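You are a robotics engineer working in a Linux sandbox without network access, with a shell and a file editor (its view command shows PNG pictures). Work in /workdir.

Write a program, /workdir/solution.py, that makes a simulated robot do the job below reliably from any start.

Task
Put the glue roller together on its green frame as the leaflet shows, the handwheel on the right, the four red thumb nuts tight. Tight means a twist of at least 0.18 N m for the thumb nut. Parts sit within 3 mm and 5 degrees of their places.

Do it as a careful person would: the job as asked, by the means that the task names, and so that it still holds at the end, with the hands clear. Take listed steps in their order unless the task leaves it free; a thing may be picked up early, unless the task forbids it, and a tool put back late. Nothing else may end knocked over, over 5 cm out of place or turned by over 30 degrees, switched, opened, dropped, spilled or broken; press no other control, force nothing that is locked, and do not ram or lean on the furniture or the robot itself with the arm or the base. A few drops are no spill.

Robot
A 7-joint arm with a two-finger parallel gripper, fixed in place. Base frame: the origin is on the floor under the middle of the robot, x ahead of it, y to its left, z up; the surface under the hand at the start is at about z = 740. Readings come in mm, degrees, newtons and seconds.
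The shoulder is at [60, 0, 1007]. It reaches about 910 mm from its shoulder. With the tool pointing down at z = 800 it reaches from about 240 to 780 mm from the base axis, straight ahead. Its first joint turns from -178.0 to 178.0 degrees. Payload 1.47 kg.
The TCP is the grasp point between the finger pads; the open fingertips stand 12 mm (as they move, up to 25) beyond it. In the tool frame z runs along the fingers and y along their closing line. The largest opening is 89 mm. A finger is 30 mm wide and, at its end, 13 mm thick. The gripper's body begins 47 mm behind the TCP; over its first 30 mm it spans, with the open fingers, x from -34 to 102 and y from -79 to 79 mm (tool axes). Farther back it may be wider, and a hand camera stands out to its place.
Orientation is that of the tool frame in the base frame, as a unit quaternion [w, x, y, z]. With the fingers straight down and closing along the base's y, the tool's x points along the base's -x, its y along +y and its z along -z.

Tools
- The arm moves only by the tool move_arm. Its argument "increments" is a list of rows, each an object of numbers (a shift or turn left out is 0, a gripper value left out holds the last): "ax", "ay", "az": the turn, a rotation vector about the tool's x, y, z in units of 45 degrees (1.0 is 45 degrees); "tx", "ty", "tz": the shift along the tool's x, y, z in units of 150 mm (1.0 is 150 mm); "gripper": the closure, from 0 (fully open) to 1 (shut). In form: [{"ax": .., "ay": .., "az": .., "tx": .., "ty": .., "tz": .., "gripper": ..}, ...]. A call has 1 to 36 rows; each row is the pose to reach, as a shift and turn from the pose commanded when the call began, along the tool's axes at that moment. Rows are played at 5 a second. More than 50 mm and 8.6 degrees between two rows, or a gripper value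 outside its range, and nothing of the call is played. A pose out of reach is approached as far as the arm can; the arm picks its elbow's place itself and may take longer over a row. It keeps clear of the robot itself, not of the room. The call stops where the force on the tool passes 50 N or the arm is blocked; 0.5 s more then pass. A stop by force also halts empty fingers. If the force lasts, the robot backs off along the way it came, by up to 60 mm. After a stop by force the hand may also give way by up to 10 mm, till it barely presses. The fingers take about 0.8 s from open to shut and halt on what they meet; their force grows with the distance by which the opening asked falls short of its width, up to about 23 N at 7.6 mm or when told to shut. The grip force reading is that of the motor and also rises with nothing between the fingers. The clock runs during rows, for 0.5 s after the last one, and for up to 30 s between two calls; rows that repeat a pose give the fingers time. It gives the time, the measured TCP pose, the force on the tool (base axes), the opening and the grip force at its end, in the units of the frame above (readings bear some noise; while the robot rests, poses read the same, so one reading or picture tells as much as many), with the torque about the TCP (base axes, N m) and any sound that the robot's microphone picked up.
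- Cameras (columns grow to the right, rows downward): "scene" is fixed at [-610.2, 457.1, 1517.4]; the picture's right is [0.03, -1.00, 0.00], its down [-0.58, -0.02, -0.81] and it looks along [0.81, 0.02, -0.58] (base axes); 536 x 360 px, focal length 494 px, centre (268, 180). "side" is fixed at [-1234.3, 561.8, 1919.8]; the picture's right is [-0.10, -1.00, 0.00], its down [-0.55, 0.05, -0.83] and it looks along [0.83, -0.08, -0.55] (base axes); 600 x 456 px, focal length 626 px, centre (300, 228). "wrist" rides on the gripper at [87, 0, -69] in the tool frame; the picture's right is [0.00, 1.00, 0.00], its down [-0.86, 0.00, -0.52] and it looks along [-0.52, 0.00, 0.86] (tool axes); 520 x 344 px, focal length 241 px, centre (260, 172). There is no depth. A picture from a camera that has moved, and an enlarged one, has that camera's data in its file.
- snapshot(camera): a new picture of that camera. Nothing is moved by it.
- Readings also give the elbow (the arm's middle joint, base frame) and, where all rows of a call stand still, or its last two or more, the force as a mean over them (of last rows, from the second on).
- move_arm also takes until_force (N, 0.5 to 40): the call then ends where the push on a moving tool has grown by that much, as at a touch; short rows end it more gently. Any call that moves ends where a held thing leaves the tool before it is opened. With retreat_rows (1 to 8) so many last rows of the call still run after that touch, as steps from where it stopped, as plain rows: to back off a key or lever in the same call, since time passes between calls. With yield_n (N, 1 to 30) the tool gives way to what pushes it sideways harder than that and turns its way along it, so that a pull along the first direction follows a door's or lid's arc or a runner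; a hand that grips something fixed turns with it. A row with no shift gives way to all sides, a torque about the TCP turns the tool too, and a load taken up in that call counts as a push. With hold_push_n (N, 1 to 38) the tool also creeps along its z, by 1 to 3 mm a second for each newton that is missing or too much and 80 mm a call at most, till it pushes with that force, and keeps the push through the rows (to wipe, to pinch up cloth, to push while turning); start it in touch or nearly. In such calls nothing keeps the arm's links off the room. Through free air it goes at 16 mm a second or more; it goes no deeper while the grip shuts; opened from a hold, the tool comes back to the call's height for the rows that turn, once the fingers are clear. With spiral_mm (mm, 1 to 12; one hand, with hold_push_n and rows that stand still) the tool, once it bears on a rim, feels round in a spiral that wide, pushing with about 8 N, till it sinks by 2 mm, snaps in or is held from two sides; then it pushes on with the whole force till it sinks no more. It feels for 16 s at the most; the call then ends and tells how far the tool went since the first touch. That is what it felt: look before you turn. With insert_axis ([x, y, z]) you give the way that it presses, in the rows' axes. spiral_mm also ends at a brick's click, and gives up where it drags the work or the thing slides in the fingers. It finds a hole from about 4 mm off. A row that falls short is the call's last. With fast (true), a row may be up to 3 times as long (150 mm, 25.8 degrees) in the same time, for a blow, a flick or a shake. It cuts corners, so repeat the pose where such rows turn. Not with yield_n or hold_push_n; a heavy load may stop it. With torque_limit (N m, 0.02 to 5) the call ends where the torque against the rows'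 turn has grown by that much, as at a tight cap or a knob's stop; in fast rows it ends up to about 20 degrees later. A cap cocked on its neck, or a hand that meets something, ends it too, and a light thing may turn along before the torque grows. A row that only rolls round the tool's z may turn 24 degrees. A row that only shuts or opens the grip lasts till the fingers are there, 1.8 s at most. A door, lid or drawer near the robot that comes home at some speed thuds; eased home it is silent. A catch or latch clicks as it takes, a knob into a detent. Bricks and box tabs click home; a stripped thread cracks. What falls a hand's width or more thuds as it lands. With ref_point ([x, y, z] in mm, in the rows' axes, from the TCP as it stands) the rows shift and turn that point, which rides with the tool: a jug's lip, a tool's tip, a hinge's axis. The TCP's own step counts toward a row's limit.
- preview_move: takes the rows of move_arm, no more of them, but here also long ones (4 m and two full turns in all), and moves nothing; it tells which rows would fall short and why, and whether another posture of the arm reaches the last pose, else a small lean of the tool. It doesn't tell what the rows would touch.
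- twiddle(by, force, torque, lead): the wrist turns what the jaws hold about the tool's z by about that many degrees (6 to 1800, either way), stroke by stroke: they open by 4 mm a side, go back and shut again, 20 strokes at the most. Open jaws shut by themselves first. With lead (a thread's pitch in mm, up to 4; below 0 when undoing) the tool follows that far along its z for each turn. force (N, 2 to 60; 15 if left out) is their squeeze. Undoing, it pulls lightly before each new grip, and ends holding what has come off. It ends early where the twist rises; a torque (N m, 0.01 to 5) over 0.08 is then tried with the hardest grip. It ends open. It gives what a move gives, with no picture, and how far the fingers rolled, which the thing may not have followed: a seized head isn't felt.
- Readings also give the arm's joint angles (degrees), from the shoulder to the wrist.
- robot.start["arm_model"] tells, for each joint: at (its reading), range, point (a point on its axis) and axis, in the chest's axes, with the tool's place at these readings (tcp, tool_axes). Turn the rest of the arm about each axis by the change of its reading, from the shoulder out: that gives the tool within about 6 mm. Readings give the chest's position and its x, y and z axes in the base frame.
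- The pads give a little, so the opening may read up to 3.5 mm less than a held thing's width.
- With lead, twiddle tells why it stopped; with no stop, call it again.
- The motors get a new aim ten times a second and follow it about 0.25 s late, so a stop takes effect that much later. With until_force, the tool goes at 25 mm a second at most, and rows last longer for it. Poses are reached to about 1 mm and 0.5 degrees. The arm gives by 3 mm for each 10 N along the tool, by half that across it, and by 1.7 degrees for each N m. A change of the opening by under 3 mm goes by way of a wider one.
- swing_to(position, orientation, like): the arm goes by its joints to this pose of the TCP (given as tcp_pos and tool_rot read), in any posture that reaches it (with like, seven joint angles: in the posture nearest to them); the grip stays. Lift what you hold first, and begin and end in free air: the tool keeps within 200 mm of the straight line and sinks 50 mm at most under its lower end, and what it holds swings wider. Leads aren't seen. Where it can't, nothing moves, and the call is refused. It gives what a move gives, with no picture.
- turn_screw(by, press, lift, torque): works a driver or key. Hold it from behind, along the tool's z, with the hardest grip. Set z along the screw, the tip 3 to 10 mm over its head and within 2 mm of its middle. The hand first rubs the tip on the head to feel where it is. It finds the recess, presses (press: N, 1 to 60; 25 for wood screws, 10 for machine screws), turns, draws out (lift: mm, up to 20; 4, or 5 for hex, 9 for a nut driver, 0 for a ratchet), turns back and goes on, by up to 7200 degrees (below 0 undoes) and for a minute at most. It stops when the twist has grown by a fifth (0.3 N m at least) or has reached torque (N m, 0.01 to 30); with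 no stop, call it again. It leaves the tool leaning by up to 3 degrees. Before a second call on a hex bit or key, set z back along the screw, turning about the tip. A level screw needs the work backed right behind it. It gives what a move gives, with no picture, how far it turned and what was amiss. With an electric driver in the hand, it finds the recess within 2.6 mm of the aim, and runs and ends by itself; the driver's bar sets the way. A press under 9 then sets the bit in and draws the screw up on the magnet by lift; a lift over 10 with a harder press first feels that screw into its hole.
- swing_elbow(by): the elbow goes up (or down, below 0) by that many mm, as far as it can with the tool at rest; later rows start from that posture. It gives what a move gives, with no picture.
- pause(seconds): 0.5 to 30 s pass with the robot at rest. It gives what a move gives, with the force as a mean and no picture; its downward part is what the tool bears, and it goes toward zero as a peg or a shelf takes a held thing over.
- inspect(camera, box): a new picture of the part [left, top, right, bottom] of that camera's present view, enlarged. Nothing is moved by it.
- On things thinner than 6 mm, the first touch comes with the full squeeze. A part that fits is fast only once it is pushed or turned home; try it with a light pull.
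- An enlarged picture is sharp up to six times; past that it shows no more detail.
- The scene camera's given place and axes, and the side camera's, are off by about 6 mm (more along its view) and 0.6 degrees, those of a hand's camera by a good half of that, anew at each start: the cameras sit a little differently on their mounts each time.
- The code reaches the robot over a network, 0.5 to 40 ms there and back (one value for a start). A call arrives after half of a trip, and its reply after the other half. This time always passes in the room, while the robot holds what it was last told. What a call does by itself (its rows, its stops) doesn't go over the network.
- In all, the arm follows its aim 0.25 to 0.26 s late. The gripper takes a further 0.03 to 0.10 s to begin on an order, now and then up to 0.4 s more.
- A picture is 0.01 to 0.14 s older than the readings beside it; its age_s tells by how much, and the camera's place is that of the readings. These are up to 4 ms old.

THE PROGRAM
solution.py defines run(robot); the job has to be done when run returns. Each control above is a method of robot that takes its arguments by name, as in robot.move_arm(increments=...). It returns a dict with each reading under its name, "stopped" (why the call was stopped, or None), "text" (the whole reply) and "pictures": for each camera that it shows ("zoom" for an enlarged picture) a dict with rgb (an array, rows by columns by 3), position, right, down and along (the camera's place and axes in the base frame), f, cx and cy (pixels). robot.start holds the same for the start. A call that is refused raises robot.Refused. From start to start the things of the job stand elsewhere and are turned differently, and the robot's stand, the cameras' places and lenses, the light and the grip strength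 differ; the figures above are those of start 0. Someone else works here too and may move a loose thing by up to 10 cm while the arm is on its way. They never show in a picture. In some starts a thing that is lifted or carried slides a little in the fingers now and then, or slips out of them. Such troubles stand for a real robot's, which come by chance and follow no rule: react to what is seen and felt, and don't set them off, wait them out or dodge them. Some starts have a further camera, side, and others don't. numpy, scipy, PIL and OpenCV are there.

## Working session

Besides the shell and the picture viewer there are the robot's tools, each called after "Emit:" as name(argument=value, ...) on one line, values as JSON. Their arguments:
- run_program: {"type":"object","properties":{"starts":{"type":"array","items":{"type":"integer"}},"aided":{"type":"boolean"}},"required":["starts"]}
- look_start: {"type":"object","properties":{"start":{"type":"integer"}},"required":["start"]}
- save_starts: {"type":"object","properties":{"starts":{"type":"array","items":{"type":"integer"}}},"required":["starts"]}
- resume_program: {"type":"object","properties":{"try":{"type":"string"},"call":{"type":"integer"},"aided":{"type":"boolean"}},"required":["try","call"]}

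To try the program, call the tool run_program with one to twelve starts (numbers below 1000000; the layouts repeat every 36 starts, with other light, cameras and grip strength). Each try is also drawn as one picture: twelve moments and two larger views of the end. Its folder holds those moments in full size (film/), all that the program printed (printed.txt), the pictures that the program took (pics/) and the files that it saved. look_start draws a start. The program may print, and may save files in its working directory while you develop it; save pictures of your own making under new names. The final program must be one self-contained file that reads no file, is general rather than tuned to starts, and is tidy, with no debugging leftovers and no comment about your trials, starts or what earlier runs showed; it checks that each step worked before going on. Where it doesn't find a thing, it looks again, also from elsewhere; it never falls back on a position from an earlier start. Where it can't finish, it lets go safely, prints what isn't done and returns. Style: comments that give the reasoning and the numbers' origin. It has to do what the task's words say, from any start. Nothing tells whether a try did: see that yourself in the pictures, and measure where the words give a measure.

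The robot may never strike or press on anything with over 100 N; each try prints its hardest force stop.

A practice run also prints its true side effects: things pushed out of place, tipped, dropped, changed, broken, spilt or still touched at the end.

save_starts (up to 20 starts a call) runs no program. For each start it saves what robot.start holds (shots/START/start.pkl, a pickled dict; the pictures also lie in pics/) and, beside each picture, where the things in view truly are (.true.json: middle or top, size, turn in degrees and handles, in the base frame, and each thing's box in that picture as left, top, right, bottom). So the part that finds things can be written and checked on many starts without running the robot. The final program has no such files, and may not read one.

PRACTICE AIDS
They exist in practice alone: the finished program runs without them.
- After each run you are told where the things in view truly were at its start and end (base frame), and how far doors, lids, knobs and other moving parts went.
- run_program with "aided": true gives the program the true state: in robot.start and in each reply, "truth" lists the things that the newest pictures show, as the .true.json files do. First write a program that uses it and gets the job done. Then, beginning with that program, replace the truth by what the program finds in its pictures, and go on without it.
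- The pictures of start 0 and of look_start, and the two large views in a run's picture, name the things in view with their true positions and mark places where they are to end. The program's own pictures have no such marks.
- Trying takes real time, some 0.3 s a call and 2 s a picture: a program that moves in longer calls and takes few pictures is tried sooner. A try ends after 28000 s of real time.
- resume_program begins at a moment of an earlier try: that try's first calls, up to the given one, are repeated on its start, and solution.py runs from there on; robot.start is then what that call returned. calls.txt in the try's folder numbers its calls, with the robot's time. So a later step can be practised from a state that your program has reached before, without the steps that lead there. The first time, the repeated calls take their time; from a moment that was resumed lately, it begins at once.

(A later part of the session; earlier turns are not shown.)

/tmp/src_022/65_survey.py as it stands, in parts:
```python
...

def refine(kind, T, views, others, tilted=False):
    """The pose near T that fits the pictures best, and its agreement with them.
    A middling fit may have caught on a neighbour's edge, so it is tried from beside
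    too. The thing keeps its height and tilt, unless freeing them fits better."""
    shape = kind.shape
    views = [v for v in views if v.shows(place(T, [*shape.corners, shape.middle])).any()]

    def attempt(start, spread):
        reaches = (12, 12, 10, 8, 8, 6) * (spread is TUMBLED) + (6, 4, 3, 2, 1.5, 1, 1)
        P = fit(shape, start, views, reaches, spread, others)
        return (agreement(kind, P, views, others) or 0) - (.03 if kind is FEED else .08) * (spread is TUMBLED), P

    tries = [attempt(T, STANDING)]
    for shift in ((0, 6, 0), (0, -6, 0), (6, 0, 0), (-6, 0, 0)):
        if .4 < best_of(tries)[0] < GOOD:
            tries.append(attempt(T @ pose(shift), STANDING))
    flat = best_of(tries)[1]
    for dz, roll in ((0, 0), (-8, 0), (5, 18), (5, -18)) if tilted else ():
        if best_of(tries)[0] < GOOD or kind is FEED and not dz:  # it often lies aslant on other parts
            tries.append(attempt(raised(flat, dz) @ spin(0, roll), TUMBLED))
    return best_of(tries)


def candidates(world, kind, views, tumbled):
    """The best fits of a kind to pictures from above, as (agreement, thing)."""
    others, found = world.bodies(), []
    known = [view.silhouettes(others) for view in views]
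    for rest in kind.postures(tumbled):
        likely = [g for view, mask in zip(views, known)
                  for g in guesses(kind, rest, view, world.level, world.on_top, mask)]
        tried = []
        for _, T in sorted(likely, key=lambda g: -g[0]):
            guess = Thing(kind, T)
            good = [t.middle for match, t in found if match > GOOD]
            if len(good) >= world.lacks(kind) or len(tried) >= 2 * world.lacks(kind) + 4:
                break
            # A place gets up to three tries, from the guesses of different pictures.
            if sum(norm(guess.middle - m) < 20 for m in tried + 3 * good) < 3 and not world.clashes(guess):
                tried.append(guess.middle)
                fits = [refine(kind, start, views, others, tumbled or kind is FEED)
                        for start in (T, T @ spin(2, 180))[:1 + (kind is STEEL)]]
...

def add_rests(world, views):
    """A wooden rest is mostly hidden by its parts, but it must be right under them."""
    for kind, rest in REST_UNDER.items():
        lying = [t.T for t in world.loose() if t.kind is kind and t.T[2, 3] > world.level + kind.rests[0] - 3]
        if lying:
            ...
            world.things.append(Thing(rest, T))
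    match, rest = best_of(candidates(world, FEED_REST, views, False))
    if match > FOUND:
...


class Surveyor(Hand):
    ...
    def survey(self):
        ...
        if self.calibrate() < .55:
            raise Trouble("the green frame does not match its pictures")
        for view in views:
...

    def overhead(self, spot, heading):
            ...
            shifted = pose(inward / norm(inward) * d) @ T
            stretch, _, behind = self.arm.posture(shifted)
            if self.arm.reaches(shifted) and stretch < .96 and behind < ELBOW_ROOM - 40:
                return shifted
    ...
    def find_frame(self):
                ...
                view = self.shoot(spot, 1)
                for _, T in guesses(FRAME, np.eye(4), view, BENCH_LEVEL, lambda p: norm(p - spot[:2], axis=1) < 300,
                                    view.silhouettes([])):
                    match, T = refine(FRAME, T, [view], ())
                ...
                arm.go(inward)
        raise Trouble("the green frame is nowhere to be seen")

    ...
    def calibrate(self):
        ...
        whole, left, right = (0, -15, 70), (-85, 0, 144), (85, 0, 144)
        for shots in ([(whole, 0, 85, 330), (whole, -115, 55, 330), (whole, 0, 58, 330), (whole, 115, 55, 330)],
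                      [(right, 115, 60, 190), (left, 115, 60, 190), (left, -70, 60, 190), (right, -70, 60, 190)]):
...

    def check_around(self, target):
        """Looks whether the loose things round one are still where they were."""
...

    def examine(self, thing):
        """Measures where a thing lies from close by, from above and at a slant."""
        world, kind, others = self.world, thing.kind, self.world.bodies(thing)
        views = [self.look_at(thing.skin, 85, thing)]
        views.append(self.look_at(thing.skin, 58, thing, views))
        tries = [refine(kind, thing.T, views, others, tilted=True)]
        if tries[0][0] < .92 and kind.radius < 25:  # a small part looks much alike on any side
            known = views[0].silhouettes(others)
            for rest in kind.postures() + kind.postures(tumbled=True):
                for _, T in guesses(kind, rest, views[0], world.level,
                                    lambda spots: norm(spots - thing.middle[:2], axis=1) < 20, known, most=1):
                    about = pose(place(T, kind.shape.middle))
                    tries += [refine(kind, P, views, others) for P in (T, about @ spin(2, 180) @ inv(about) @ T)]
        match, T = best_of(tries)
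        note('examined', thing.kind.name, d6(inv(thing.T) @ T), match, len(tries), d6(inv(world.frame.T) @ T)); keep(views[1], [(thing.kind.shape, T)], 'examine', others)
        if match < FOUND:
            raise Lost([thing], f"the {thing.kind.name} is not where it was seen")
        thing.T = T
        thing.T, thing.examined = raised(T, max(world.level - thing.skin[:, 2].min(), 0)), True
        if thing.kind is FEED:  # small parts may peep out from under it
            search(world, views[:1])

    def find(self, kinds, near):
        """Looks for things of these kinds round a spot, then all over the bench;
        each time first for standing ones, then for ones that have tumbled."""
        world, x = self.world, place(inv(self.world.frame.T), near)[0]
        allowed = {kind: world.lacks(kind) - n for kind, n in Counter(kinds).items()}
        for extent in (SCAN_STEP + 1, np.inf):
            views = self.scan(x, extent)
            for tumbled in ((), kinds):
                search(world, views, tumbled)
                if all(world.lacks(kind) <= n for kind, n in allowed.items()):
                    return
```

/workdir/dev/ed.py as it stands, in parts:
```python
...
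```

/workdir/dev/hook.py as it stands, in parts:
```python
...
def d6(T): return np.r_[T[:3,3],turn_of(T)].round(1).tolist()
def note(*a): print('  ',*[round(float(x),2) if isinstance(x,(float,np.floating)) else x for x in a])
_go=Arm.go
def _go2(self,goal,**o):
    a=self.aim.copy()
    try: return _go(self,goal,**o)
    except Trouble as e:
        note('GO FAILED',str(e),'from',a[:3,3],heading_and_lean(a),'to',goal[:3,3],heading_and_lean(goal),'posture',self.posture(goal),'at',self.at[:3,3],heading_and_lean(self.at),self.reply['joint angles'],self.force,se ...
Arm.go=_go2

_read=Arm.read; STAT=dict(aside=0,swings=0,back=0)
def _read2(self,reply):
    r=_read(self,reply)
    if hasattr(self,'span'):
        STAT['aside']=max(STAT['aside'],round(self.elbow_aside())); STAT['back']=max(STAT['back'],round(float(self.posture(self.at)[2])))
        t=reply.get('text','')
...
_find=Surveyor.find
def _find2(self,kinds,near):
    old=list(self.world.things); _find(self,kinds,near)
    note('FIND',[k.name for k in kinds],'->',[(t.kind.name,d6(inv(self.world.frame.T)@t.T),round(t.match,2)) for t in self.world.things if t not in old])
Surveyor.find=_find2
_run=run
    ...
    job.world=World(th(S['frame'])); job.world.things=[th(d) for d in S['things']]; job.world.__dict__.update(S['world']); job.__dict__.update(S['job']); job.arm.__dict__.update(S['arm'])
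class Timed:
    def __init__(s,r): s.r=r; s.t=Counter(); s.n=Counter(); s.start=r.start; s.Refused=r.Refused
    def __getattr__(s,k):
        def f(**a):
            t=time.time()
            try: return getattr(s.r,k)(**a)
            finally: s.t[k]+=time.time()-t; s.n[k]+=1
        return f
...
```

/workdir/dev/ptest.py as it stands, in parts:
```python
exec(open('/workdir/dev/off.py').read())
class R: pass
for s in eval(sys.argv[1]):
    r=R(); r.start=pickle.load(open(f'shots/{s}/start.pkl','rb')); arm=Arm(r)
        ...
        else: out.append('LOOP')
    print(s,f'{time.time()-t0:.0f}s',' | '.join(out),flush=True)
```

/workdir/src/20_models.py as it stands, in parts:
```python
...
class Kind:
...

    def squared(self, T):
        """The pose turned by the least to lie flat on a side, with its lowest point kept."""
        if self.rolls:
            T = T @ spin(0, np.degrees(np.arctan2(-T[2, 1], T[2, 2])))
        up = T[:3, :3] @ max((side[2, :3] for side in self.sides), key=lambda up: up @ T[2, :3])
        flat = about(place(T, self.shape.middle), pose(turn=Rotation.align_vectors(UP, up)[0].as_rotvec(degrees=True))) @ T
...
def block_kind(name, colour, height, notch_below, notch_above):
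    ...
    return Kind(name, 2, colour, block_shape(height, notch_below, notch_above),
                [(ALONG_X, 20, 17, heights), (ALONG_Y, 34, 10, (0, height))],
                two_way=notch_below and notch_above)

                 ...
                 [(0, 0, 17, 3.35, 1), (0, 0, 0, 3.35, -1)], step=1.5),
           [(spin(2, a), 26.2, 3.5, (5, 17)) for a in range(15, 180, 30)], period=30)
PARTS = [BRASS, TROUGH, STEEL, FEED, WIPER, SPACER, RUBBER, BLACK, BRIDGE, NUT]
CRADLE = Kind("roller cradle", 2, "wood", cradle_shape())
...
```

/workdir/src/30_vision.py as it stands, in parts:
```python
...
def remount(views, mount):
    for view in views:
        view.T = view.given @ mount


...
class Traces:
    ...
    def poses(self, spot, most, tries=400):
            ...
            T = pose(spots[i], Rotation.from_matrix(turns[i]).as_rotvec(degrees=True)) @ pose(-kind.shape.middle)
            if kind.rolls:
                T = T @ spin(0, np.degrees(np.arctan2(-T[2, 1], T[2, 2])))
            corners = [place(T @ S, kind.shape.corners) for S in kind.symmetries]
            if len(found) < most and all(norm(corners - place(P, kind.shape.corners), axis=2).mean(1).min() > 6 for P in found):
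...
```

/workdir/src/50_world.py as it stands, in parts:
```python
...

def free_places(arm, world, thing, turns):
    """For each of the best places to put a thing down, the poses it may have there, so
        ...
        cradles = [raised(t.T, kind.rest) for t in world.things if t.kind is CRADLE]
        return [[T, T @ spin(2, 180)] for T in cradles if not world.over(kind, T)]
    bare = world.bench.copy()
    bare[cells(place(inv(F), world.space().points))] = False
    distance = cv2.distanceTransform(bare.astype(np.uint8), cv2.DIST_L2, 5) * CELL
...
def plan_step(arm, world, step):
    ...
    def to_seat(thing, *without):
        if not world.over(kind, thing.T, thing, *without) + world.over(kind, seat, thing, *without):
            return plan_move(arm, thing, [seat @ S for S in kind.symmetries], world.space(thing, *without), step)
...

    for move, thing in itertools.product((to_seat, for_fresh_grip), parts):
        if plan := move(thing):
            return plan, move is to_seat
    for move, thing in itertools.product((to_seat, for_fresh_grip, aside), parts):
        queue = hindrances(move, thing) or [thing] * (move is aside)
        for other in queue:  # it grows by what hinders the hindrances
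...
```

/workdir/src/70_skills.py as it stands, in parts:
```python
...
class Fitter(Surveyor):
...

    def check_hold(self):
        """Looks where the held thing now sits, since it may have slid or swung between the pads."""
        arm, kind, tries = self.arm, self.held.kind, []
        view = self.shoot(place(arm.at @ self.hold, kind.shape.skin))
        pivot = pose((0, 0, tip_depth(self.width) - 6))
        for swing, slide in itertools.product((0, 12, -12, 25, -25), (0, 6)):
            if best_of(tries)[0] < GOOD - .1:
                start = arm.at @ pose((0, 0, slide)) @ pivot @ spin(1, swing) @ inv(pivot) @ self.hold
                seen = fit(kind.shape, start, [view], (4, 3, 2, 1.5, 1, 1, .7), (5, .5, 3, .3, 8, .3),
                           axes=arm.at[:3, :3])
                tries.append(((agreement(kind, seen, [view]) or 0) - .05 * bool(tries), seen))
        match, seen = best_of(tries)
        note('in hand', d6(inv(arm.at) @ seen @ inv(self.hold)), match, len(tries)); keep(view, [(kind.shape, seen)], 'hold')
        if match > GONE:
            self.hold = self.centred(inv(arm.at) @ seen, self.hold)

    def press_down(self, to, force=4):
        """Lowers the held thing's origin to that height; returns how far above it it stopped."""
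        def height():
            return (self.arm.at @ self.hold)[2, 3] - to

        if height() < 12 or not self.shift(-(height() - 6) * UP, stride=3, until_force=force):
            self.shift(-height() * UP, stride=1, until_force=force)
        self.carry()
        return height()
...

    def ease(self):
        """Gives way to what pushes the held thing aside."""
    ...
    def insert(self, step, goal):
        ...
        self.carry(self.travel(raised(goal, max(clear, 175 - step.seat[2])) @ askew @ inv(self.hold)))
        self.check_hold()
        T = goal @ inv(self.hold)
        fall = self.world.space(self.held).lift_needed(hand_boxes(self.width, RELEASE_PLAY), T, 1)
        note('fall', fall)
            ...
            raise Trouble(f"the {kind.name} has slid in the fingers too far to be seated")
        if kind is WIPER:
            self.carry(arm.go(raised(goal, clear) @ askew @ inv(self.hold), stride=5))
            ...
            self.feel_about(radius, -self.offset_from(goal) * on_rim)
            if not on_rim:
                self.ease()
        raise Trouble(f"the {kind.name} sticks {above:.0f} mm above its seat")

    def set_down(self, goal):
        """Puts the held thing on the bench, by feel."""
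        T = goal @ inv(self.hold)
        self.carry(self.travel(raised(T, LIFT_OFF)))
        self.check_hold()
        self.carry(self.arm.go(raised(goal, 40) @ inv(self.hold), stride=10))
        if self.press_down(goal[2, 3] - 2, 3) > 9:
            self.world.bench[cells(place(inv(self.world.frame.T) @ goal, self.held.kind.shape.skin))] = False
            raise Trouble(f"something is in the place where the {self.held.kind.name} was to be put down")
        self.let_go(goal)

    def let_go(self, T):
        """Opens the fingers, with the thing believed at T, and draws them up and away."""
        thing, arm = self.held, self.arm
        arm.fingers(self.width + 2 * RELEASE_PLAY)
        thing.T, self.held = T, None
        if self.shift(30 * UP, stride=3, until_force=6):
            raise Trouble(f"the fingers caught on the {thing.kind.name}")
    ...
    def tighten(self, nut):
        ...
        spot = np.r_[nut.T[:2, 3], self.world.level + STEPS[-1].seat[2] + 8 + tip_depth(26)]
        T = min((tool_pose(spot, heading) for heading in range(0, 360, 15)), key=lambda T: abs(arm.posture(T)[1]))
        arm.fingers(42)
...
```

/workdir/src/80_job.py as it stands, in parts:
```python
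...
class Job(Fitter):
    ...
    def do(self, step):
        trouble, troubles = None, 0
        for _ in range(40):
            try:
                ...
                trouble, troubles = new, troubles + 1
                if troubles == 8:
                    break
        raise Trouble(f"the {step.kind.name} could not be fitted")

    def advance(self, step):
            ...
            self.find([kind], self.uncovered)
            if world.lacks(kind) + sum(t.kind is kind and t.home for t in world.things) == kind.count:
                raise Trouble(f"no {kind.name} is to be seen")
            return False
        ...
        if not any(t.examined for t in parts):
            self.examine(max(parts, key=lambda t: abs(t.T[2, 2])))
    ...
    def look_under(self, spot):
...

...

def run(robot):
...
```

```bash
cd /workdir && cat > /tmp/e3.py <<'E'
exec(open('dev/ed.py').read())
f='src/65_survey.py'
between(f,'def refine(kind','def add_rests','''def refine(kind, T, views, others, tilted=False):
    """The pose near T that fits the pictures best, and its agreement with them.
    A middling fit may have caught on a neighbour's edge, so it is tried from beside
    too. The thing keeps its height and tilt, unless freeing them fits better."""
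    shape = kind.shape
    views = [v for v in views if v.shows(place(T, [*shape.corners, shape.middle])).any()]

    def attempt(start, spread):
        reaches = (12, 12, 10, 8, 8, 6) * (spread is TUMBLED) + (6, 4, 3, 2, 1.5, 1, 1)
        P = fit(shape, start, views, reaches, spread, others)
        return (agreement(kind, P, views, others) or 0) - (.03 if kind is FEED else .08) * (spread is TUMBLED), P

    tries = [attempt(T, STANDING)]
    for shift in ((0, 6, 0), (0, -6, 0), (6, 0, 0), (-6, 0, 0)):
        if .4 < best_of(tries)[0] < GOOD:
            tries.append(attempt(T @ pose(shift), STANDING))
    flat = best_of(tries)[1]
    for dz, roll in ((0, 0), (-8, 0), (5, 18), (5, -18)) if tilted else ():
        if best_of(tries)[0] < GOOD or kind is FEED and not dz:  # it often lies aslant on other parts
            tries.append(attempt(raised(flat, dz) @ spin(0, roll), TUMBLED))
    return best_of(tries)


def any_way_up(thing, T, views, others, level):
    """The pose near the thing that explains most of the pictures, however it lies.
    T, as it is believed to lie, has the benefit of the doubt; so has lying flat."""
    kind = thing.kind
    scored = [(evidence(kind.shape, T, views, others) * (1.05 if thing.strayed else 1.2), T)]
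    for start in Traces(kind, views, others, level).poses(thing.middle, 30):
        P = fit(kind.shape, start, views, (8, 6, 5, 4, 3, 2, 1.5, 1, 1), TUMBLED, others)
        P = kind.rolled_upright(P)
        scored.append((evidence(kind.shape, P, views, others), P))
        flat = kind.squared(P)
        if norm(turn_of(inv(P) @ flat)) < 12 and abs(kind.lowest(P) - level) < 4:
            P = fit(kind.shape, raised(flat, level - kind.lowest(flat)), views, (4, 3, 2, 1.5, 1, 1), STANDING, others)
            scored.append((evidence(kind.shape, P, views, others) * 1.05, P))
    return best_of([(score * (agreement(kind, P, views, others) or 0) ** .5, P) for score, P in scored])[1]


def candidates(world, kind, views):
    """The best fits of a kind to pictures from above, as (agreement, thing)."""
    others, found, tried = world.bodies(), [], []
    parts = world.bodies(*(t for t in world.things if not t.kind.handles and kind.handles))  # a part may lie on a rest
    likely = [g for view in views for g in guesses(kind, view, world.level, world.on_top, view.silhouettes(parts))]
    for _, T in sorted(likely, key=lambda g: -g[0]):
        guess = Thing(kind, T)
        good = [t.middle for match, t in found if match > GOOD]
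        if len(good) >= world.lacks(kind) or len(tried) >= 2 * world.lacks(kind) + 4:
            break
        # A place gets up to three tries, from the guesses of different pictures.
        if sum(norm(guess.middle - m) < 20 for m in tried + 3 * good) < 3 and not world.clashes(guess):
            tried.append(guess.middle)
            match, P = best_of([refine(kind, start, views, others, kind is FEED)
                                for start in (T, T @ spin(2, 180))[:1 + (kind is STEEL)]])
            found.append((match, Thing(kind, P)))
    return found


def search(world, views):
    """Adds the things that the world lacks and these pictures show standing.
    Large things go first, so that small ones aren't seen in their details."""
    for group in ([RUBBER, STEEL, TROUGH, FEED, WIPER], [BRIDGE, SPACER], [BRASS, BLACK, NUT]):
        found = [f for kind in group if world.lacks(kind) for f in candidates(world, kind, views)]
        for match, thing in sorted(found, key=lambda f: -f[0]):
            if match > FOUND and world.lacks(thing.kind) and not world.clashes(thing):
                world.things.append(thing)


def suspects(world, kind, views, most):
    """Rough poses of a fallen thing: the likeliest traces of its colour just above
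    the bench or whatever stands on it."""
    spots = BENCH_GRID.reshape(-1, 3)
    heights = np.zeros(BENCH_GRID.shape[:2])
    points = place(inv(world.frame.T), np.vstack([t.skin for t in [world.frame] + world.things]))
    np.maximum.at(heights, cells(points), points[:, 2])
    heights = maximum_filter(heights, 9).ravel()
    traces = Traces(kind, views, world.bodies(), world.level)
    levels = np.arange(4, heights.max() + 30, 8)
    i, k = np.nonzero(world.on_top(place(world.frame.T, spots))[:, None] & (levels < heights[:, None] + 30))
    points = place(world.frame.T, spots[i] + levels[k, None] * UP)
    field = np.zeros((len(spots), len(levels)), np.float32)
    field[i, k] = np.maximum(traces.at(points), 0)
    blur = (5 + kind.radius / 12) / CELL
    scores = gaussian_filter(field.reshape(*BENCH_GRID.shape[:2], -1), (blur, blur, .5)).reshape(field.shape)[i, k]
    while most and scores.max() > .1:
        spot, most = points[scores.argmax()], most - 1
        note('suspect', kind.name, place(inv(world.frame.T), spot), scores.max())
        scores[norm((points - spot)[:, :2], axis=1) < kind.radius + 30] = 0
        yield Thing(kind, traces.poses(spot, 1, 100)[0])


''')
sub(f,'world.level + kind.rests[0] - 3','world.level + kind.rest - 3')
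sub(f,'candidates(world, FEED_REST, views, False)','candidates(world, FEED_REST, views)')
sub(f,'''        for view in views:
            view.T = view.given @ self.mount
        self.world.bench''','''        remount(views, self.mount)
        self.world.bench''')
sub(f,'''            stretch, _, behind = self.arm.posture(shifted)
''','''            stretch, _, behind, _ = self.arm.posture(shifted)
''')
sub(f,'''guesses(FRAME, np.eye(4), view, BENCH_LEVEL, lambda p: norm(p - spot[:2], axis=1) < 300,
                                    view.silhouettes([])):''','''guesses(FRAME, view, BENCH_LEVEL, lambda p: norm(p - spot[:2], axis=1) < 300,
                                    view.silhouettes([])):''')
sub(f,'raise Trouble("the green frame is nowhere to be seen")','raise Failure("the green frame is nowhere to be seen")')
sub(f,'raise Trouble("the green frame does not match','raise Failure("the green frame does not match')
between(f,'        for shots in ([(whole, 0, 85','    def check_around','''        far = [(whole, 0, 85, 330), (whole, -115, 55, 330), (whole, 0, 58, 330), (whole, 115, 55, 330)]
        near = [(right, 115, 60, 190), (left, 115, 60, 190), (left, -70, 60, 190), (right, -70, 60, 190)]
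        for shots, rough in ((far, (24, 24, 20, 20, 16, 16, 12, 10)), (near, ())):
            for target, side, elevation, distance in shots:
                target = place(frame.T, target)
                options = [T for T in self.stations(target, elevation, distance, 0)
                           if self.world.space().free(self.boxes(), T, 15)]
                if options:
                    self.travel(min(options, key=lambda T: abs(wrap(heading_and_lean(T)[0] - toward - side))))
                    views.append(self.shoot(target, 1.5))
            tries = []
            # The camera may sit a centimetre off; from there the fit can catch on the wrong edges.
            for shift in 7 * np.vstack([np.zeros(3), np.eye(3), -np.eye(3)]):
                if best_of(tries)[0] < GOOD - .1:
                    remount(views, self.mount @ pose(shift))
                    T, mount = fit(FRAME.shape, frame.T, views, rough + (8, 6, 5, 4, 3, 2, 2, 1.5, 1, 1),
                                   (20, 20, 10, .05, .05, 20), mount=self.mount @ pose(shift))
                    tries.append((agreement(FRAME, T, views) or 0, (T, mount)))
            match, (frame.T, self.mount) = best_of(tries)
            note('calibrated', match, len(tries), d6(self.mount))
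        return match

''')
between(f,'    def examine(self',None,'''    def examine(self, thing):
        """Measures where a thing lies from close by, from above and at a slant."""
        world, kind, others = self.world, thing.kind, self.world.bodies(thing)
        points = np.vstack([thing.skin + d for d in ring((0, 0), 12, 4) @ np.eye(3)[:2]]) if thing.strayed else thing.skin
        views = [self.look_at(points, 85, thing)]
        views.append(self.look_at(points, 58, thing, views))
        match, T = refine(kind, thing.T, views, others, tilted=True)
        if thing.strayed or match < GOOD:
            views.append(self.look_at(points, 55, thing, views))
            record('stray', self, thing, views)
            T = any_way_up(thing, refine(kind, T, views, others)[1], views, others, world.level)
            match = agreement(kind, T, views, others) or 0
        note('examined', kind.name, d6(inv(thing.T) @ T), match, len(views), d6(inv(world.frame.T) @ T), kind.turns(T)); keep(views[1], [(thing.kind.shape, T)], 'examine', others)
        if match < FOUND:
            raise Lost([thing], f"the {kind.name} is not where it was seen")
        thing.T = raised(T, max(world.level - kind.lowest(T), 0))
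        thing.examined, thing.strayed = True, False
        if kind is FEED:  # small parts may peep out from under it
            search(world, views[:1])

    def find(self, kinds, near, fallen=True):
        """Looks for things of these kinds round a spot, then all over the bench, then again
        from other places: each time for standing ones first, then for any trace of their colour."""
        world, x = self.world, place(inv(self.world.frame.T), near)[0]
        allowed = {kind: world.lacks(kind) - n for kind, n in Counter(kinds).items()}
        for around, extent, most in ((x, SCAN_STEP + 1, 1), (x, np.inf, 2), (x + SCAN_STEP / 2, np.inf, 4))[:2 + fallen]:
            views, known = self.scan(around, extent), list(world.things)
            record('scan', self, kinds, views)
            search(world, views)
            for thing in world.loose(*known):
                thing.strayed = fallen
            for kind, n in allowed.items():
                while fallen and world.lacks(kind) > n and any(map(self.confirm, suspects(world, kind, views, most))):
                    pass
            if all(world.lacks(kind) <= n for kind, n in allowed.items()):
                return

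    def confirm(self, thing):
        """Takes a supposed thing into the world if a close look bears it out."""
        self.world.things.append(thing)
        thing.strayed = True
        try:
            self.examine(thing)
        except Lost:
            self.world.things.remove(thing)
        return thing.examined


''')
f='src/20_models.py'
sub(f,'''    def squared(self, T):
        """The pose turned by the least to lie flat on a side, with its lowest point kept."""
        if self.rolls:
            T = T @ spin(0, np.degrees(np.arctan2(-T[2, 1], T[2, 2])))
''','''    def rolled_upright(self, T):
        """A roller is the same at any turn about its axis; its z is kept up."""
        return T @ spin(0, np.degrees(np.arctan2(-T[2, 1], T[2, 2])) * self.rolls)

    def squared(self, T):
        """The pose turned by the least to lie flat on a side, with its lowest point kept."""
''')
sub('src/30_vision.py','''            if kind.rolls:
                T = T @ spin(0, np.degrees(np.arctan2(-T[2, 1], T[2, 2])))
''','''            T = kind.rolled_upright(T)
''')
sub('src/65_survey.py','''        P = fit(kind.shape, start, views, (8, 6, 5, 4, 3, 2, 1.5, 1, 1), TUMBLED, others)
        P = kind.rolled_upright(P)
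''','''        P = kind.rolled_upright(fit(kind.shape, start, views, (8, 6, 5, 4, 3, 2, 1.5, 1, 1), TUMBLED, others))
''')
f='src/70_skills.py'
between(f,'    def check_hold(self','    def press_down','''    def check_hold(self):
        """Looks where the held thing now sits; returns whether it has slid or swung between
        the pads. One picture tells its depth poorly, so that takes a clearly better fit."""
        arm, shape = self.arm, self.held.kind.shape
        view = self.shoot(place(arm.at @ self.hold, shape.skin))
        record('hold', self, self.held, [view])

        def attempt(hold, reaches, spread):
            seen = fit(shape, arm.at @ hold, [view], reaches, spread, axes=arm.at[:3, :3])
            return outline_share(shape, seen, [view]), seen

        share, seen = attempt(self.hold, (2, 1.5, 1, .7), (.3, .3, .1, .05, .15, .05))
        pivot = (0, 0, tip_depth(self.width) - 6)
        tries = [attempt(pose((0, 0, slide)) @ about(pivot, spin(1, swing)) @ self.hold,
                         (4, 3, 2, 1.5, 1, 1, .7), (5, .5, 3, .3, 8, .3))
                 for swing in (0, 12, -12, 25, -25) for slide in (0, 6)]
        slid = best_of(tries)[0] > max(share + .12, .5)
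        note('in hand', slid, share, d6(inv(arm.at) @ seen @ inv(self.hold)), best_of(tries)[0], d6(inv(arm.at) @ best_of(tries)[1] @ inv(self.hold)))
        seen = best_of(tries)[1] if slid else seen
        keep(view, [(shape, seen)], 'hold')
        self.hold = self.centred(inv(arm.at) @ seen, self.hold)
        return slid

''')
sub(f,'''    def ease(self):''','''    def rock(self):
        """Tilts the held thing to and fro about its foot while it sinks, which
        squares it between the pads if it has jammed askew in its guide."""
        aim = self.arm.aim
        foot = min(self.hold[:3, 3], place(self.hold, 2 * self.held.kind.shape.middle), key=lambda p: place(aim, p)[2])
        swings = 7 * np.sin(np.arange(25) * np.pi / 6) * np.linspace(1, .4, 25)
        self.arm.play([raised(aim @ about(foot, spin(1, a)), -.3 * i) for i, a in enumerate(swings)], until_force=12)
        self.arm.move(pose((self.arm.aim - aim)[:3, 3] * UP) @ aim, swing=2)

    def ease(self):''')
between(f,'        self.check_hold()\n        T = goal @ inv(self.hold)\n        fall','        if kind is WIPER:','''        slid = self.check_hold()
        T = goal @ inv(self.hold)
        fall = self.world.space(self.held).lift_needed(hand_boxes(self.width, RELEASE_PLAY), T, .7)
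        note('fall', fall)
        if fall > step.fall + 3 or slid and not arm.reaches(T, ease=1):
            raise Trouble(f"the {kind.name} has slid in the fingers too far to be seated")
''')
sub(f,'''            if not on_rim:
                self.ease()
''','''            if not on_rim:
                self.ease()
            if step.rise > 20 and kind.radius < 25 and step.rise - 20 < above < step.rise - 1.5 and radius > 1:
                self.rock()
''')
between(f,'    def set_down(self','    def let_go','''    def set_down(self, goal):
        """Puts the held thing on the bench, by feel: level, if the hand has room to make up for a slide."""
        arm, kind, T = self.arm, self.held.kind, goal @ inv(self.hold)
        self.carry(self.travel(raised(T, LIFT_OFF)))
        self.check_hold()
        level = goal @ inv(self.hold)
        if arm.reaches(level, ease=1) and self.world.space(self.held).lift_needed(
                hand_boxes(self.width, RELEASE_PLAY), level, 1) < 4:
            T = level
        T = raised(T, kind.lowest(goal) - kind.lowest(T @ self.hold))
        self.carry(arm.go(raised(T, 40), stride=10))
        if self.press_down((T @ self.hold)[2, 3] - 2, 3) > 9:
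            self.world.bench[cells(place(inv(self.world.frame.T) @ goal, kind.shape.skin))] = False
            raise Trouble(f"something is in the place where the {kind.name} was to be put down")
        self.let_go(goal)

''')
sub(f,'abs(arm.posture(T)[1])','abs(arm.posture(T).twist)')
f='src/80_job.py'
sub(f,'''                if troubles == 8:
                    break
        raise Trouble(f"the {step.kind.name} could not be fitted")''','''                if troubles == 12:
                    break
        raise Failure(f"the {step.kind.name} could not be fitted")''')
sub(f,'''            if world.lacks(kind) + sum(t.kind is kind and t.home for t in world.things) == kind.count:
                raise Trouble(f"no {kind.name} is to be seen")''','''            if not any(t.kind is kind for t in world.loose()):
                raise Failure(f"no {kind.name} is to be seen")''')
sub(f,'self.examine(max(parts, key=lambda t: abs(t.T[2, 2])))','self.examine(min(parts, key=lambda t: (t.strayed, kind.turns(t.T))))\n            return False')
sub(f,'range(40)','range(60)')
sub(f,'for _ in range(world.lacks(kind))], spot)','for _ in range(world.lacks(kind))], spot, fallen=False)')
sub(f,'''        if thing and not self.holding():
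            thing.T, self.held = arm.at @ self.hold, None
''','''        if thing and not self.holding():
            thing.T, self.held = arm.at @ self.hold, None
            for other in world.loose():  # it may have struck these
                if norm((other.middle - thing.middle)[:2]) < thing.kind.radius + other.kind.radius + 50:
                    other.examined, other.strayed = False, True
''')
sub(f,'for goals in free_places(arm, world, thing) + [[thing.T]]:','for goals in [goals for turns in range(3) for goals in free_places(arm, world, thing, turns)]:')
sub(f,'''        except (Trouble, self.robot.Refused) as trouble:
            print(f"Could not''','''        except (Failure, self.robot.Refused) as trouble:
            print(f"Could not''')
sub(f,'''    except (Trouble, robot.Refused) as trouble:
        print(f"Stopped''','''    except (Failure, robot.Refused) as trouble:
        print(f"Stopped''')
# dev
f='dev/hook.py'
sub(f,'float(self.posture(self.at)[2])','float(self.posture(self.at).behind)')
between(f,'def _find2(','Surveyor.find=_find2','''def _find2(self,kinds,near,**o):
    old=list(self.world.things); _find(self,kinds,near,**o)
    note('FIND',[k.name for k in kinds],'->',[(t.kind.name,d6(inv(self.world.frame.T)@t.T)) for t in self.world.things if t not in old])
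''')
sub(f,'class Timed:','''NREC=[0]
def record(tag,job,what,views):
    W=job.world; th=lambda t:{**t.__dict__,'kind':t.kind.name}
    vs=[{**{k:v for k,v in w.__dict__.items() if k not in('rgb','maps','fingers')},'rgb':cv2.imencode('.png',np.clip(w.rgb/w.balance+.5,0,255).astype('uint8'))[1],'fingers':[(round(w.gap),T) for _,T in w.fingers]} for w in views]
    pickle.dump(dict(frame=th(W.frame),things=[th(t) for t in W.things],world={k:v for k,v in W.__dict__.items() if k not in('frame','things')},
        what=W.things.index(what) if isinstance(what,Thing) else [k.name for k in what],views=vs,at=job.arm.at,hold=job.hold,width=getattr(job,'width',0),truth=job.robot.truth),open(f'rec{NREC[0]:03d}_{tag}.pkl','wb'))
    note('#v rec',NREC[0]); NREC[0]+=1
_shoot=Hand.shoot
def _shoot2(self,*a,**k):
    v=_shoot(self,*a,**k); v.gap=self.arm.gap; return v
Hand.shoot=_shoot2
class Timed:''')
sub(f,'s.start=r.start;','s.start=r.start; s.truth=None;')
sub(f,'''            try: return getattr(s.r,k)(**a)
''','''            try:
                r=getattr(s.r,k)(**a)
                if k=='inspect': s.truth=r.get('truth')
                return r
''')
open('dev/off.py','a').write('''
def note(*a): print('  ',*[round(float(x),2) if isinstance(x,(float,np.floating)) else x for x in a])
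def keep(*a): pass
def record(*a): pass
def load_rec(path):
    W,S=load_world(path); views=[]
    for x in S['views']:
        v=View.__new__(View); v.__dict__.update(x); v.rgb=(cv2.imdecode(x['rgb'],1)*v.balance).astype(np.float32); v.fingers=[(fingers_shape(g),T) for g,T in x['fingers']]; v.maps={}; views.append(v)
    S['what']=W.things[S['what']] if isinstance(S['what'],int) else [ALLK[k] for k in S['what']]
    return W,views,S
''')
E
python3 /tmp/e3.py && ./build.sh dev/hook.py && cat > dev/ttest.py <<'E'
# tumbled things: can the planner re-erect and seat them?
exec(open('/workdir/dev/off.py').read())
import random
rng=np.random.default_rng(int(sys.argv[2]) if len(sys.argv)>2 else 0)
for name in sys.argv[1].split(','):
  kind=eval(name)
  for trial in range(int(sys.argv[3]) if len(sys.argv)>3 else 4):
    s=int(rng.integers(36)); arm=arm_of(s); F=frame_of(allT[s]); W=true_world(allT[s],F)
    for t in W.loose():
        if t.kind is FEED and t.T[2,3]>742: t.T[2,3]=757.5
    cand=[st for st in STEPS if st.kind is kind]; st=cand[0]
    for p in STEPS[:STEPS.index(st)]:
        l=[t for t in W.loose() if t.kind is p.kind]
        if l: l[0].T=F@pose(p.seat); l[0].home=True
    l=[t for t in W.loose() if t.kind is kind]
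    if not l: continue
    th=l[0]; W.things=[t for t in W.things if t not in l]
    sides=[P for P in kind.sides if kind.turns(P)] or kind.sides
    for _ in range(200):
        P=sides[rng.integers(len(sides))] if kind is not NUT or rng.random()<.5 else kind.sides[1]
        T=pose((*(th.middle[:2]+rng.normal(0,50,2)),740),(0,0,rng.uniform(0,360)))@P
        sk=place(T,kind.shape.skin); pts=W.space().points
        if W.on_top(sk).all() and min(t.kind.shape.distance(place(inv(t.T),sk)).min() for t in W.things+[W.frame])>1: break
    th.T=T; W.things.append(th); out=[]; t0=time.time()
    for k in range(8):
        try: p,final=plan_step(arm,W,st)
        except Trouble as e: out.append('FAIL'); break
        t=p.thing; ln=lambda T:int(np.degrees(np.arccos(min(1,-T[2,2]))))
        out.append(f"{'' if t is th else t.kind.name[:5]}{t.kind.turns(t.T)}>{'seat' if final else t.kind.turns(p.goal)} c{p.cost:.0f} l{ln(t.T@p.grip.T)}/{ln(p.goal@p.grip.T)}"); t.T=p.goal
        if final: break
    print(name,s,place(inv(F),T[:3,3])[:2].round(),T[2,:3].round(),f'{time.time()-t0:.0f}s',' | '.join(out),flush=True)
E
(timeout 560 python3 dev/ttest.py BRASS,BLACK,NUT 1 5 > /tmp/o1 2>&1 & timeout 560 python3 dev/ttest.py WIPER,TROUGH,FEED,SPACER,BRIDGE,STEEL 2 3 > /tmp/o2 2>&1; wait); cat /tmp/o1 /tmp/o2
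```

```text
BRASS 17 [216. -47.] [ 0. -1.  0.] 79s 1>1 c4 l0/0 | 1>1 c3 l0/0 | 1>1 c5 l9/9 | 1>0 c12 l40/50 | 0>seat c15 l0/0
BRASS 8 [   4. -132.] [0. 1. 0.] 8s 1>1 c12 l10/10 | 1>0 c13 l30/59 | 0>seat c15 l0/0
BRASS 23 [ 58. 196.] [ 0. -1.  0.] 6s 1>1 c4 l0/0 | 1>0 c13 l30/59 | 0>seat c15 l0/0
BRASS 29 [-106.   76.] [0. 1. 0.] 8s FAIL
BRASS 35 [239. 186.] [ 0.  0. -1.] 1s 2>1 c14 l30/60 | 1>seat c24 l30/59
BLACK 0 [222. 216.] [-1.  0.  0.] 22s 1>1 c8 l10/9 | 1>1 c4 l0/0 | 1>seat c27 l39/50
BLACK 26 [ 204. -118.] [ 0.  0. -1.] 1s 2>1 c12 l59/30 | 1>0 c11 l59/30 | 0>seat c7 l0/0
BLACK 28 [477.  51.] [-1.  0.  0.] 1s 1>seat c28 l39/50
BLACK 12 [316. 202.] [ 0.  0. -1.] 1s 2>1 c16 l30/60 | 1>0 c15 l30/59 | 0>seat c7 l0/0
BLACK 30 [-22.  85.] [-1.  0.  0.] 49s FAIL
NUT 35 [205.  44.] [-0.  1.  0.] 3s 1>1 c8 l0/0 | 1>0 c23 l30/59 | 0>seat c7 l0/0
NUT 20 [200. 106.] [-0. -1.  0.] 8s 1>1 c8 l0/0 | 1>0 c24 l30/59 | 0>seat c10 l0/0
NUT 16 [173.  95.] [ 0.  0. -1.] 14s 2>1 c28 l49/40 | 1>1 c9 l9/9 | 1>0 c24 l59/30 | 0>seat c7 l0/0
NUT 31 [183.   3.] [ 0.  0. -1.] 5s 2>1 c28 l49/40 | 1>0 c24 l29/59 | 0>seat c7 l0/0
NUT 5 [185.  31.] [ 1. -0.  0.] 3s 1>1 c10 l0/0 | 1>0 c23 l30/59 | 0>seat c7 l0/0
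WIPER 30 [129. 118.] [1. 0. 0.] 2s 1>1 c3 l0/0 | 1>0 c16 l30/59 | 0>seat c7 l0/0
WIPER 33 [  3. 206.] [-1.  0.  0.] 3s 1>1 c5 l9/9 | 1>0 c11 l40/49 | 0>seat c7 l0/0
WIPER 18 [-25. 100.] [-1.  0.  0.] 1s 1>0 c12 l30/59 | 0>seat c7 l0/0
TROUGH 19 [-203.   77.] [ 0.  0. -1.] 4s 2>1 c13 l30/60 | 1>0 c14 l30/59 | 0>seat c10 l9/9
TROUGH 1 [-258.   55.] [0. 1. 0.] 5s 2>1 c10 l30/59 | 1>1 c3 l0/0 | 1>0 c12 l30/59 | 0>seat c7 l0/0
TROUGH 11 [-344.   65.] [-1.  0.  0.] 3s 1>1 c8 l19/19 | 1>0 c15 l30/59 | 0>seat c6 l0/0
FEED 18 [517. -62.] [-1.  0.  0.] 66s 1>1 c6 l0/0 | 1>1 c6 l0/0 | 1>1 c6 l0/0 | 1>seat c29 l59/30
FEED 15 [239. 203.] [1. 0. 0.] 4s 1>1 c9 l19/19 | 1>0 c25 l40/50 | 0>seat c8 l0/0
FEED 30 [196.  27.] [1. 0. 0.] 0s 1>seat c16 l59/30
SPACER 31 [186. 160.] [1. 0. 0.] 5s 1>1 c4 l0/0 | 1>0 c11 l49/40 | 0>seat c3 l0/0
SPACER 22 [183.  -2.] [1. 0. 0.] 2s 1>0 c12 l49/40 | 0>seat c3 l0/0
SPACER 20 [563. 157.] [ 0. -1.  0.] 0s 1>seat c10 l29/59
BRIDGE 29 [252.  66.] [-1.  0.  0.] 2s 2>1 c11 l30/59 | 1>1 c4 l0/0 | 1>seat c16 l50/40
BRIDGE 29 [260.  30.] [-1.  0.  0.] 2s 2>1 c12 l29/60 | 1>1 c4 l0/0 | 1>seat c16 l49/40
BRIDGE 32 [281. 188.] [-1.  0.  0.] 3s 2>2 c6 l0/0 | 2>1 c11 l30/59 | 1>1 c4 l0/0 | 1>seat c14 l60/29
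STEEL 25 [-180.  -79.] [0. 0. 1.] 1s 0>seat c10 l0/0
STEEL 5 [-252.   68.] [0. 0. 1.] 1s 0>seat c10 l0/0
STEEL 4 [-208.  -97.] [0. 0. 1.] 0s 0>seat c11 l0/0
```

```bash
cd /workdir && cat > /tmp/e4.py <<'E'
exec(open('dev/ed.py').read())
f='src/20_models.py'
sub(f,'''                [(ALONG_X, 20, 17, heights), (ALONG_Y, 34, 10, (0, height))],
''','''                [(ALONG_X, 20, 17, heights), (ALONG_Y, 34, 10, (0, height)),
                 (raised(ALONG_Z, height / 2), height, 10, (-17, 17))],
''')
sub(f,'''           [(spin(2, a), 26.2, 3.5, (5, 17)) for a in range(15, 180, 30)], period=30)''','''           [(spin(2, a), 26.2, 3.5, (5, 17)) for a in range(15, 180, 30)]
           + [(raised(ALONG_Z, 8.5), 17, 4, (-4, 4))], period=30)''')
f='src/50_world.py'
sub(f,'def free_places(arm, world, thing, turns):','def free_places(arm, world, thing, turns, without=()):')
sub(f,'bare[cells(place(inv(F), world.space().points))] = False','bare[cells(place(inv(F), world.space(thing, *without).points))] = False')
sub(f,'if not world.over(kind, T)]','if not world.over(kind, T, thing, *without)]')
sub(f,'free_places(arm, world, thing, turns)\n    for _','free_places(arm, world, thing, turns, without)\n    for _')
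sub(f,'''        if not world.over(kind, thing.T, thing, *without) + world.over(kind, seat, thing, *without):''','''        if not (kind.turns(thing.T) or any(world.over(kind, T, thing, *without) for T in (thing.T, seat))):''')
E
python3 /tmp/e4.py; (timeout 560 python3 dev/ttest.py BRASS,BLACK,NUT 1 12 > /tmp/o1 2>&1 & timeout 560 python3 dev/ttest.py WIPER,FEED,SPACER,TROUGH 3 9 > /tmp/o2 2>&1; wait); cat /tmp/o1 /tmp/o2 | sed 's/ c[0-9]* l[0-9\/]*//g; s/  */ /g'
```

```text
BRASS 17 [216. -47.] [ 0. -1. 0.] 4s 1>1 | 1>0 | 0>seat
BRASS 8 [ 4. -132.] [0. 1. 0.] 6s 1>1 | 1>0 | 0>seat
BRASS 23 [ 58. 196.] [ 0. -1. 0.] 7s 1>1 | 1>0 | 0>seat
BRASS 29 [-106. 76.] [0. 1. 0.] 4s 1>1 | 1>0 | 0>seat
BRASS 35 [239. 186.] [ 0. 0. -1.] 4s 2>1 | 1>0 | 0>seat
BRASS 0 [170. 5.] [1. 0. 0.] 2s 1>0 | 0>seat
BRASS 15 [ 21. 170.] [-1. 0. 0.] 3s 1>1 | 1>0 | 0>seat
BRASS 15 [157. 37.] [ 0. 0. -1.] 15s 2>1 | 1>1 | 1>0 | 0>seat
BRASS 16 [11. 83.] [0. 1. 0.] 12s 1>1 | 1>0 | 0>seat
BRASS 30 [248. -41.] [ 0. 0. -1.] 10s 2>1 | 1>1 | 1>0 | 0>seat
BRASS 5 [ -76. -149.] [1. 0. 0.] 7s 1>1 | 1>0 | 0>seat
BRASS 6 [394. 244.] [0. 1. 0.] 33s FAIL
BLACK 30 [-29. 80.] [ 0. 0. -1.] 15s 2>2 | 2>1 | 1>0 | 0>seat
BLACK 13 [270. -45.] [0. 1. 0.] 1s 1>0 | 0>seat
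BLACK 21 [392. 221.] [0. 1. 0.] 2s 1>1 | 1>0 | 0>seat
BLACK 16 [132. 127.] [ 0. -1. 0.] 12s 1>1 | 1>0 | 0>seat
BLACK 10 [318. -98.] [ 0. 0. -1.] 1s 2>1 | 1>0 | 0>seat
BLACK 34 [ -4. -142.] [0. 1. 0.] 6s 1>1 | 1>0 | 0>seat
BLACK 4 [109. 88.] [-1. 0. 0.] 6s 1>1 | 1>0 | 0>seat
BLACK 28 [554. 108.] [ 0. 0. -1.] 1s 2>1 | 1>0 | 0>seat
BLACK 33 [ 183. -114.] [0. 1. 0.] 1s 1>0 | 0>seat
BLACK 0 [337. 206.] [-1. 0. 0.] 8s 1>1 | 1>0 | 0>seat
BLACK 5 [259. -54.] [0. 1. 0.] 1s 1>0 | 0>seat
BLACK 24 [ 502. -109.] [0. 1. 0.] 3s 1>1 | 1>0 | 0>seat
NUT 31 [184. -36.] [ 1. -1. 0.] 1s 1>0 | 0>seat
WIPER 29 [-127. 42.] [1. 0. 0.] 4s 1>1 | 1>0 | 0>seat
WIPER 13 [-31. 160.] [1. 0. 0.] 1s 1>0 | 0>seat
WIPER 32 [-30. 149.] [-1. 0. 0.] 1s 1>1 | 1>0 | 0>seat
WIPER 30 [63. 91.] [1. 0. 0.] 1s 1>0 | 0>seat
WIPER 7 [-16. 203.] [-1. 0. 0.] 2s 1>1 | 1>0 | 0>seat
WIPER 35 [17. 63.] [1. 0. 0.] 1s 1>0 | 0>seat
WIPER 25 [ 12. 197.] [-1. 0. 0.] 1s 1>0 | 0>seat
WIPER 22 [-40. 197.] [0. 1. 0.] 2s 2>1 | 1>0 | 0>seat
WIPER 17 [-65. 215.] [-1. 0. 0.] 1s 1>0 | 0>seat
FEED 17 [429. 229.] [-1. 0. 0.] 9s 1>1 | 1>0 | 0>seat
FEED 9 [512. -4.] [0. 1. 0.] 1s 1>0 | 0>seat
FEED 25 [514. 17.] [1. 0. 0.] 1s 1>0 | 0>seat
FEED 24 [516. -27.] [0. 1. 0.] 1s 1>0 | 0>seat
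FEED 18 [470. 34.] [-1. 0. 0.] 268s 1>1 | 1>1 | 1>1 | 1>1 | 1>1 | 1>1 | 1>1 | 1>1
FEED 18 [491. -27.] [ 0. -1. 0.] 2s 1>1 | 1>0 | 0>seat
FEED 10 [162. -26.] [-1. 0. 0.] 8s 1>1 | 1>0 | 0>seat
FEED 26 [324. -52.] [-1. 0. 0.] 6s 1>1 | 1>0 | 0>seat
FEED 24 [ 544. -132.] [-1. 0. 0.] 1s 1>0 | 0>seat
SPACER 26 [198. -36.] [1. 0. 0.] 2s 1>0 | 0>seat
SPACER 1 [284. -95.] [-1. 0. 0.] 0s 1>0 | 0>seat
SPACER 8 [182. 29.] [-1. 0. 0.] 0s 1>0 | 0>seat
SPACER 8 [184. -76.] [ 0. -1. 0.] 5s 1>1 | 1>0 | 0>seat
SPACER 21 [571. 83.] [ 0. -1. 0.] 0s 1>0 | 0>seat
SPACER 11 [259. 31.] [ 0. -1. 0.] 1s 1>0 | 0>seat
SPACER 27 [ 264. -133.] [-1. 0. 0.] 0s 1>0 | 0>seat
SPACER 27 [341. -10.] [1. 0. 0.] 1s 1>0 | 0>seat
SPACER 14 [517. 116.] [0. 1. 0.] 0s 1>0 | 0>seat
TROUGH 21 [-255. 115.] [1. 0. 0.] 20s 1>1 | 1>0 | 0>seat
TROUGH 35 [-239. 119.] [1. 0. 0.] 5s 1>1 | 1>0 | 0>seat
TROUGH 21 [-181. 119.] [0. 1. 0.] 51s 2>1 | 1>1 | 1>1 | 1>0 | 0>seat
TROUGH 10 [-284. 105.] [1. 0. 0.] 2s 1>1 | 1>0 | 0>seat
TROUGH 29 [-248. 115.] [ 0. -1. 0.] 2s 2>1 | 1>0 | 0>seat
TROUGH 21 [-203. 123.] [1. 0. 0.] 1s 1>0 | 0>seat
TROUGH 13 [-332. 101.] [ 0. -1. 0.] 6s 2>1 | 1>1 | 1>0 | 0>seat
TROUGH 4 [-237. 88.] [ 0. 0. -1.] 2s 2>1 | 1>0 | 0>seat
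TROUGH 11 [-371. 101.] [0. 1. 0.] 5s 2>1 | 1>1 | 1>0 | 0>seat
```

```bash
cd /workdir && cat > /tmp/e5.py <<'E'
exec(open('dev/ed.py').read())
f='src/50_world.py'
sub(f,'''        if not (kind.turns(thing.T) or any(world.over(kind, T, thing, *without) for T in (thing.T, seat))):''','''        if not any(world.over(kind, T, thing, *without) for T in (thing.T, seat)):''')
sub(f,'''    for move, thing in itertools.product((to_seat, for_fresh_grip), parts):
        if plan := move(thing):
            return plan, move is to_seat
    for move, thing in itertools.product((to_seat, for_fresh_grip, aside), parts):
''','''    # A tumbled part is better set upright first: straight to its seat, the hand would lean far over.
    ways = sorted(itertools.product((to_seat, for_fresh_grip), parts),
                  key=lambda way: way[0] is to_seat and kind.turns(way[1].T) > 0)
    for move, thing in ways:
        if plan := move(thing):
            return plan, move is to_seat
    for move, thing in ways + [(aside, thing) for thing in parts]:
''')
E
python3 /tmp/e5.py; (timeout 300 python3 dev/ttest.py NUT 5 8 > /tmp/o1 2>&1 & timeout 500 python3 dev/ptest.py "range(0,36)" > /tmp/o2 2>&1; wait); cat /tmp/o1 | sed 's/ c[0-9]* l[0-9\/]*//g; s/  */ /g'; cut -c1-260 /tmp/o2 | sed 's/  */ /g' | grep -i "fail\|loop\|rror"; wc -l /tmp/o2; grep -o "park" /tmp/o2 | wc -l; awk '{print $2}' /tmp/o2 | tr '\n' ' '
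```

```text
NUT 24 [ 97. 101.] [ 0. 0. -1.] 6s 2>1 | 1>0 | 0>seat
NUT 28 [149. -73.] [ 0. 0. -1.] 8s 2>1 | 1>1 | 1>0 | 0>seat
NUT 14 [170. 8.] [ 0. 0. -1.] 6s 2>1 | 1>0 | 0>seat
NUT 13 [145. 85.] [-1. 1. 0.] 0s 1>0 | 0>seat
NUT 19 [236. 21.] [ 0. 0. -1.] 3s 2>1 | 1>0 | 0>seat
NUT 32 [170. -66.] [ 0. 0. -1.] 6s 2>1 | 1>0 | 0>seat
NUT 10 [238. 39.] [-1. 0. 0.] 1s 1>0 | 0>seat
NUT 6 [218. 68.] [-1. 0. 0.] 8s 1>1 | 1>0 | 0>seat
12 8s FAIL brass at [ 57. 228.]
17 28s white:park white [122 -43]->[528 -64] c29 p2 w34 l20 7s | FAIL black at [220. 235.]
27 98s FAIL black at [ -33. -130.] | thumb:park thumb [ 22 230]->[528 32] c10 p5 w26 l0 0s
36 /tmp/o2
54
18s 6s 10s 6s 6s 5s 6s 17s 7s 6s 6s 12s 8s 15s 7s 7s 13s 28s 6s 9s 7s 9s 15s 6s 9s 11s 13s 98s 8s 13s 13s 9s 7s 9s 8s 17s 
```

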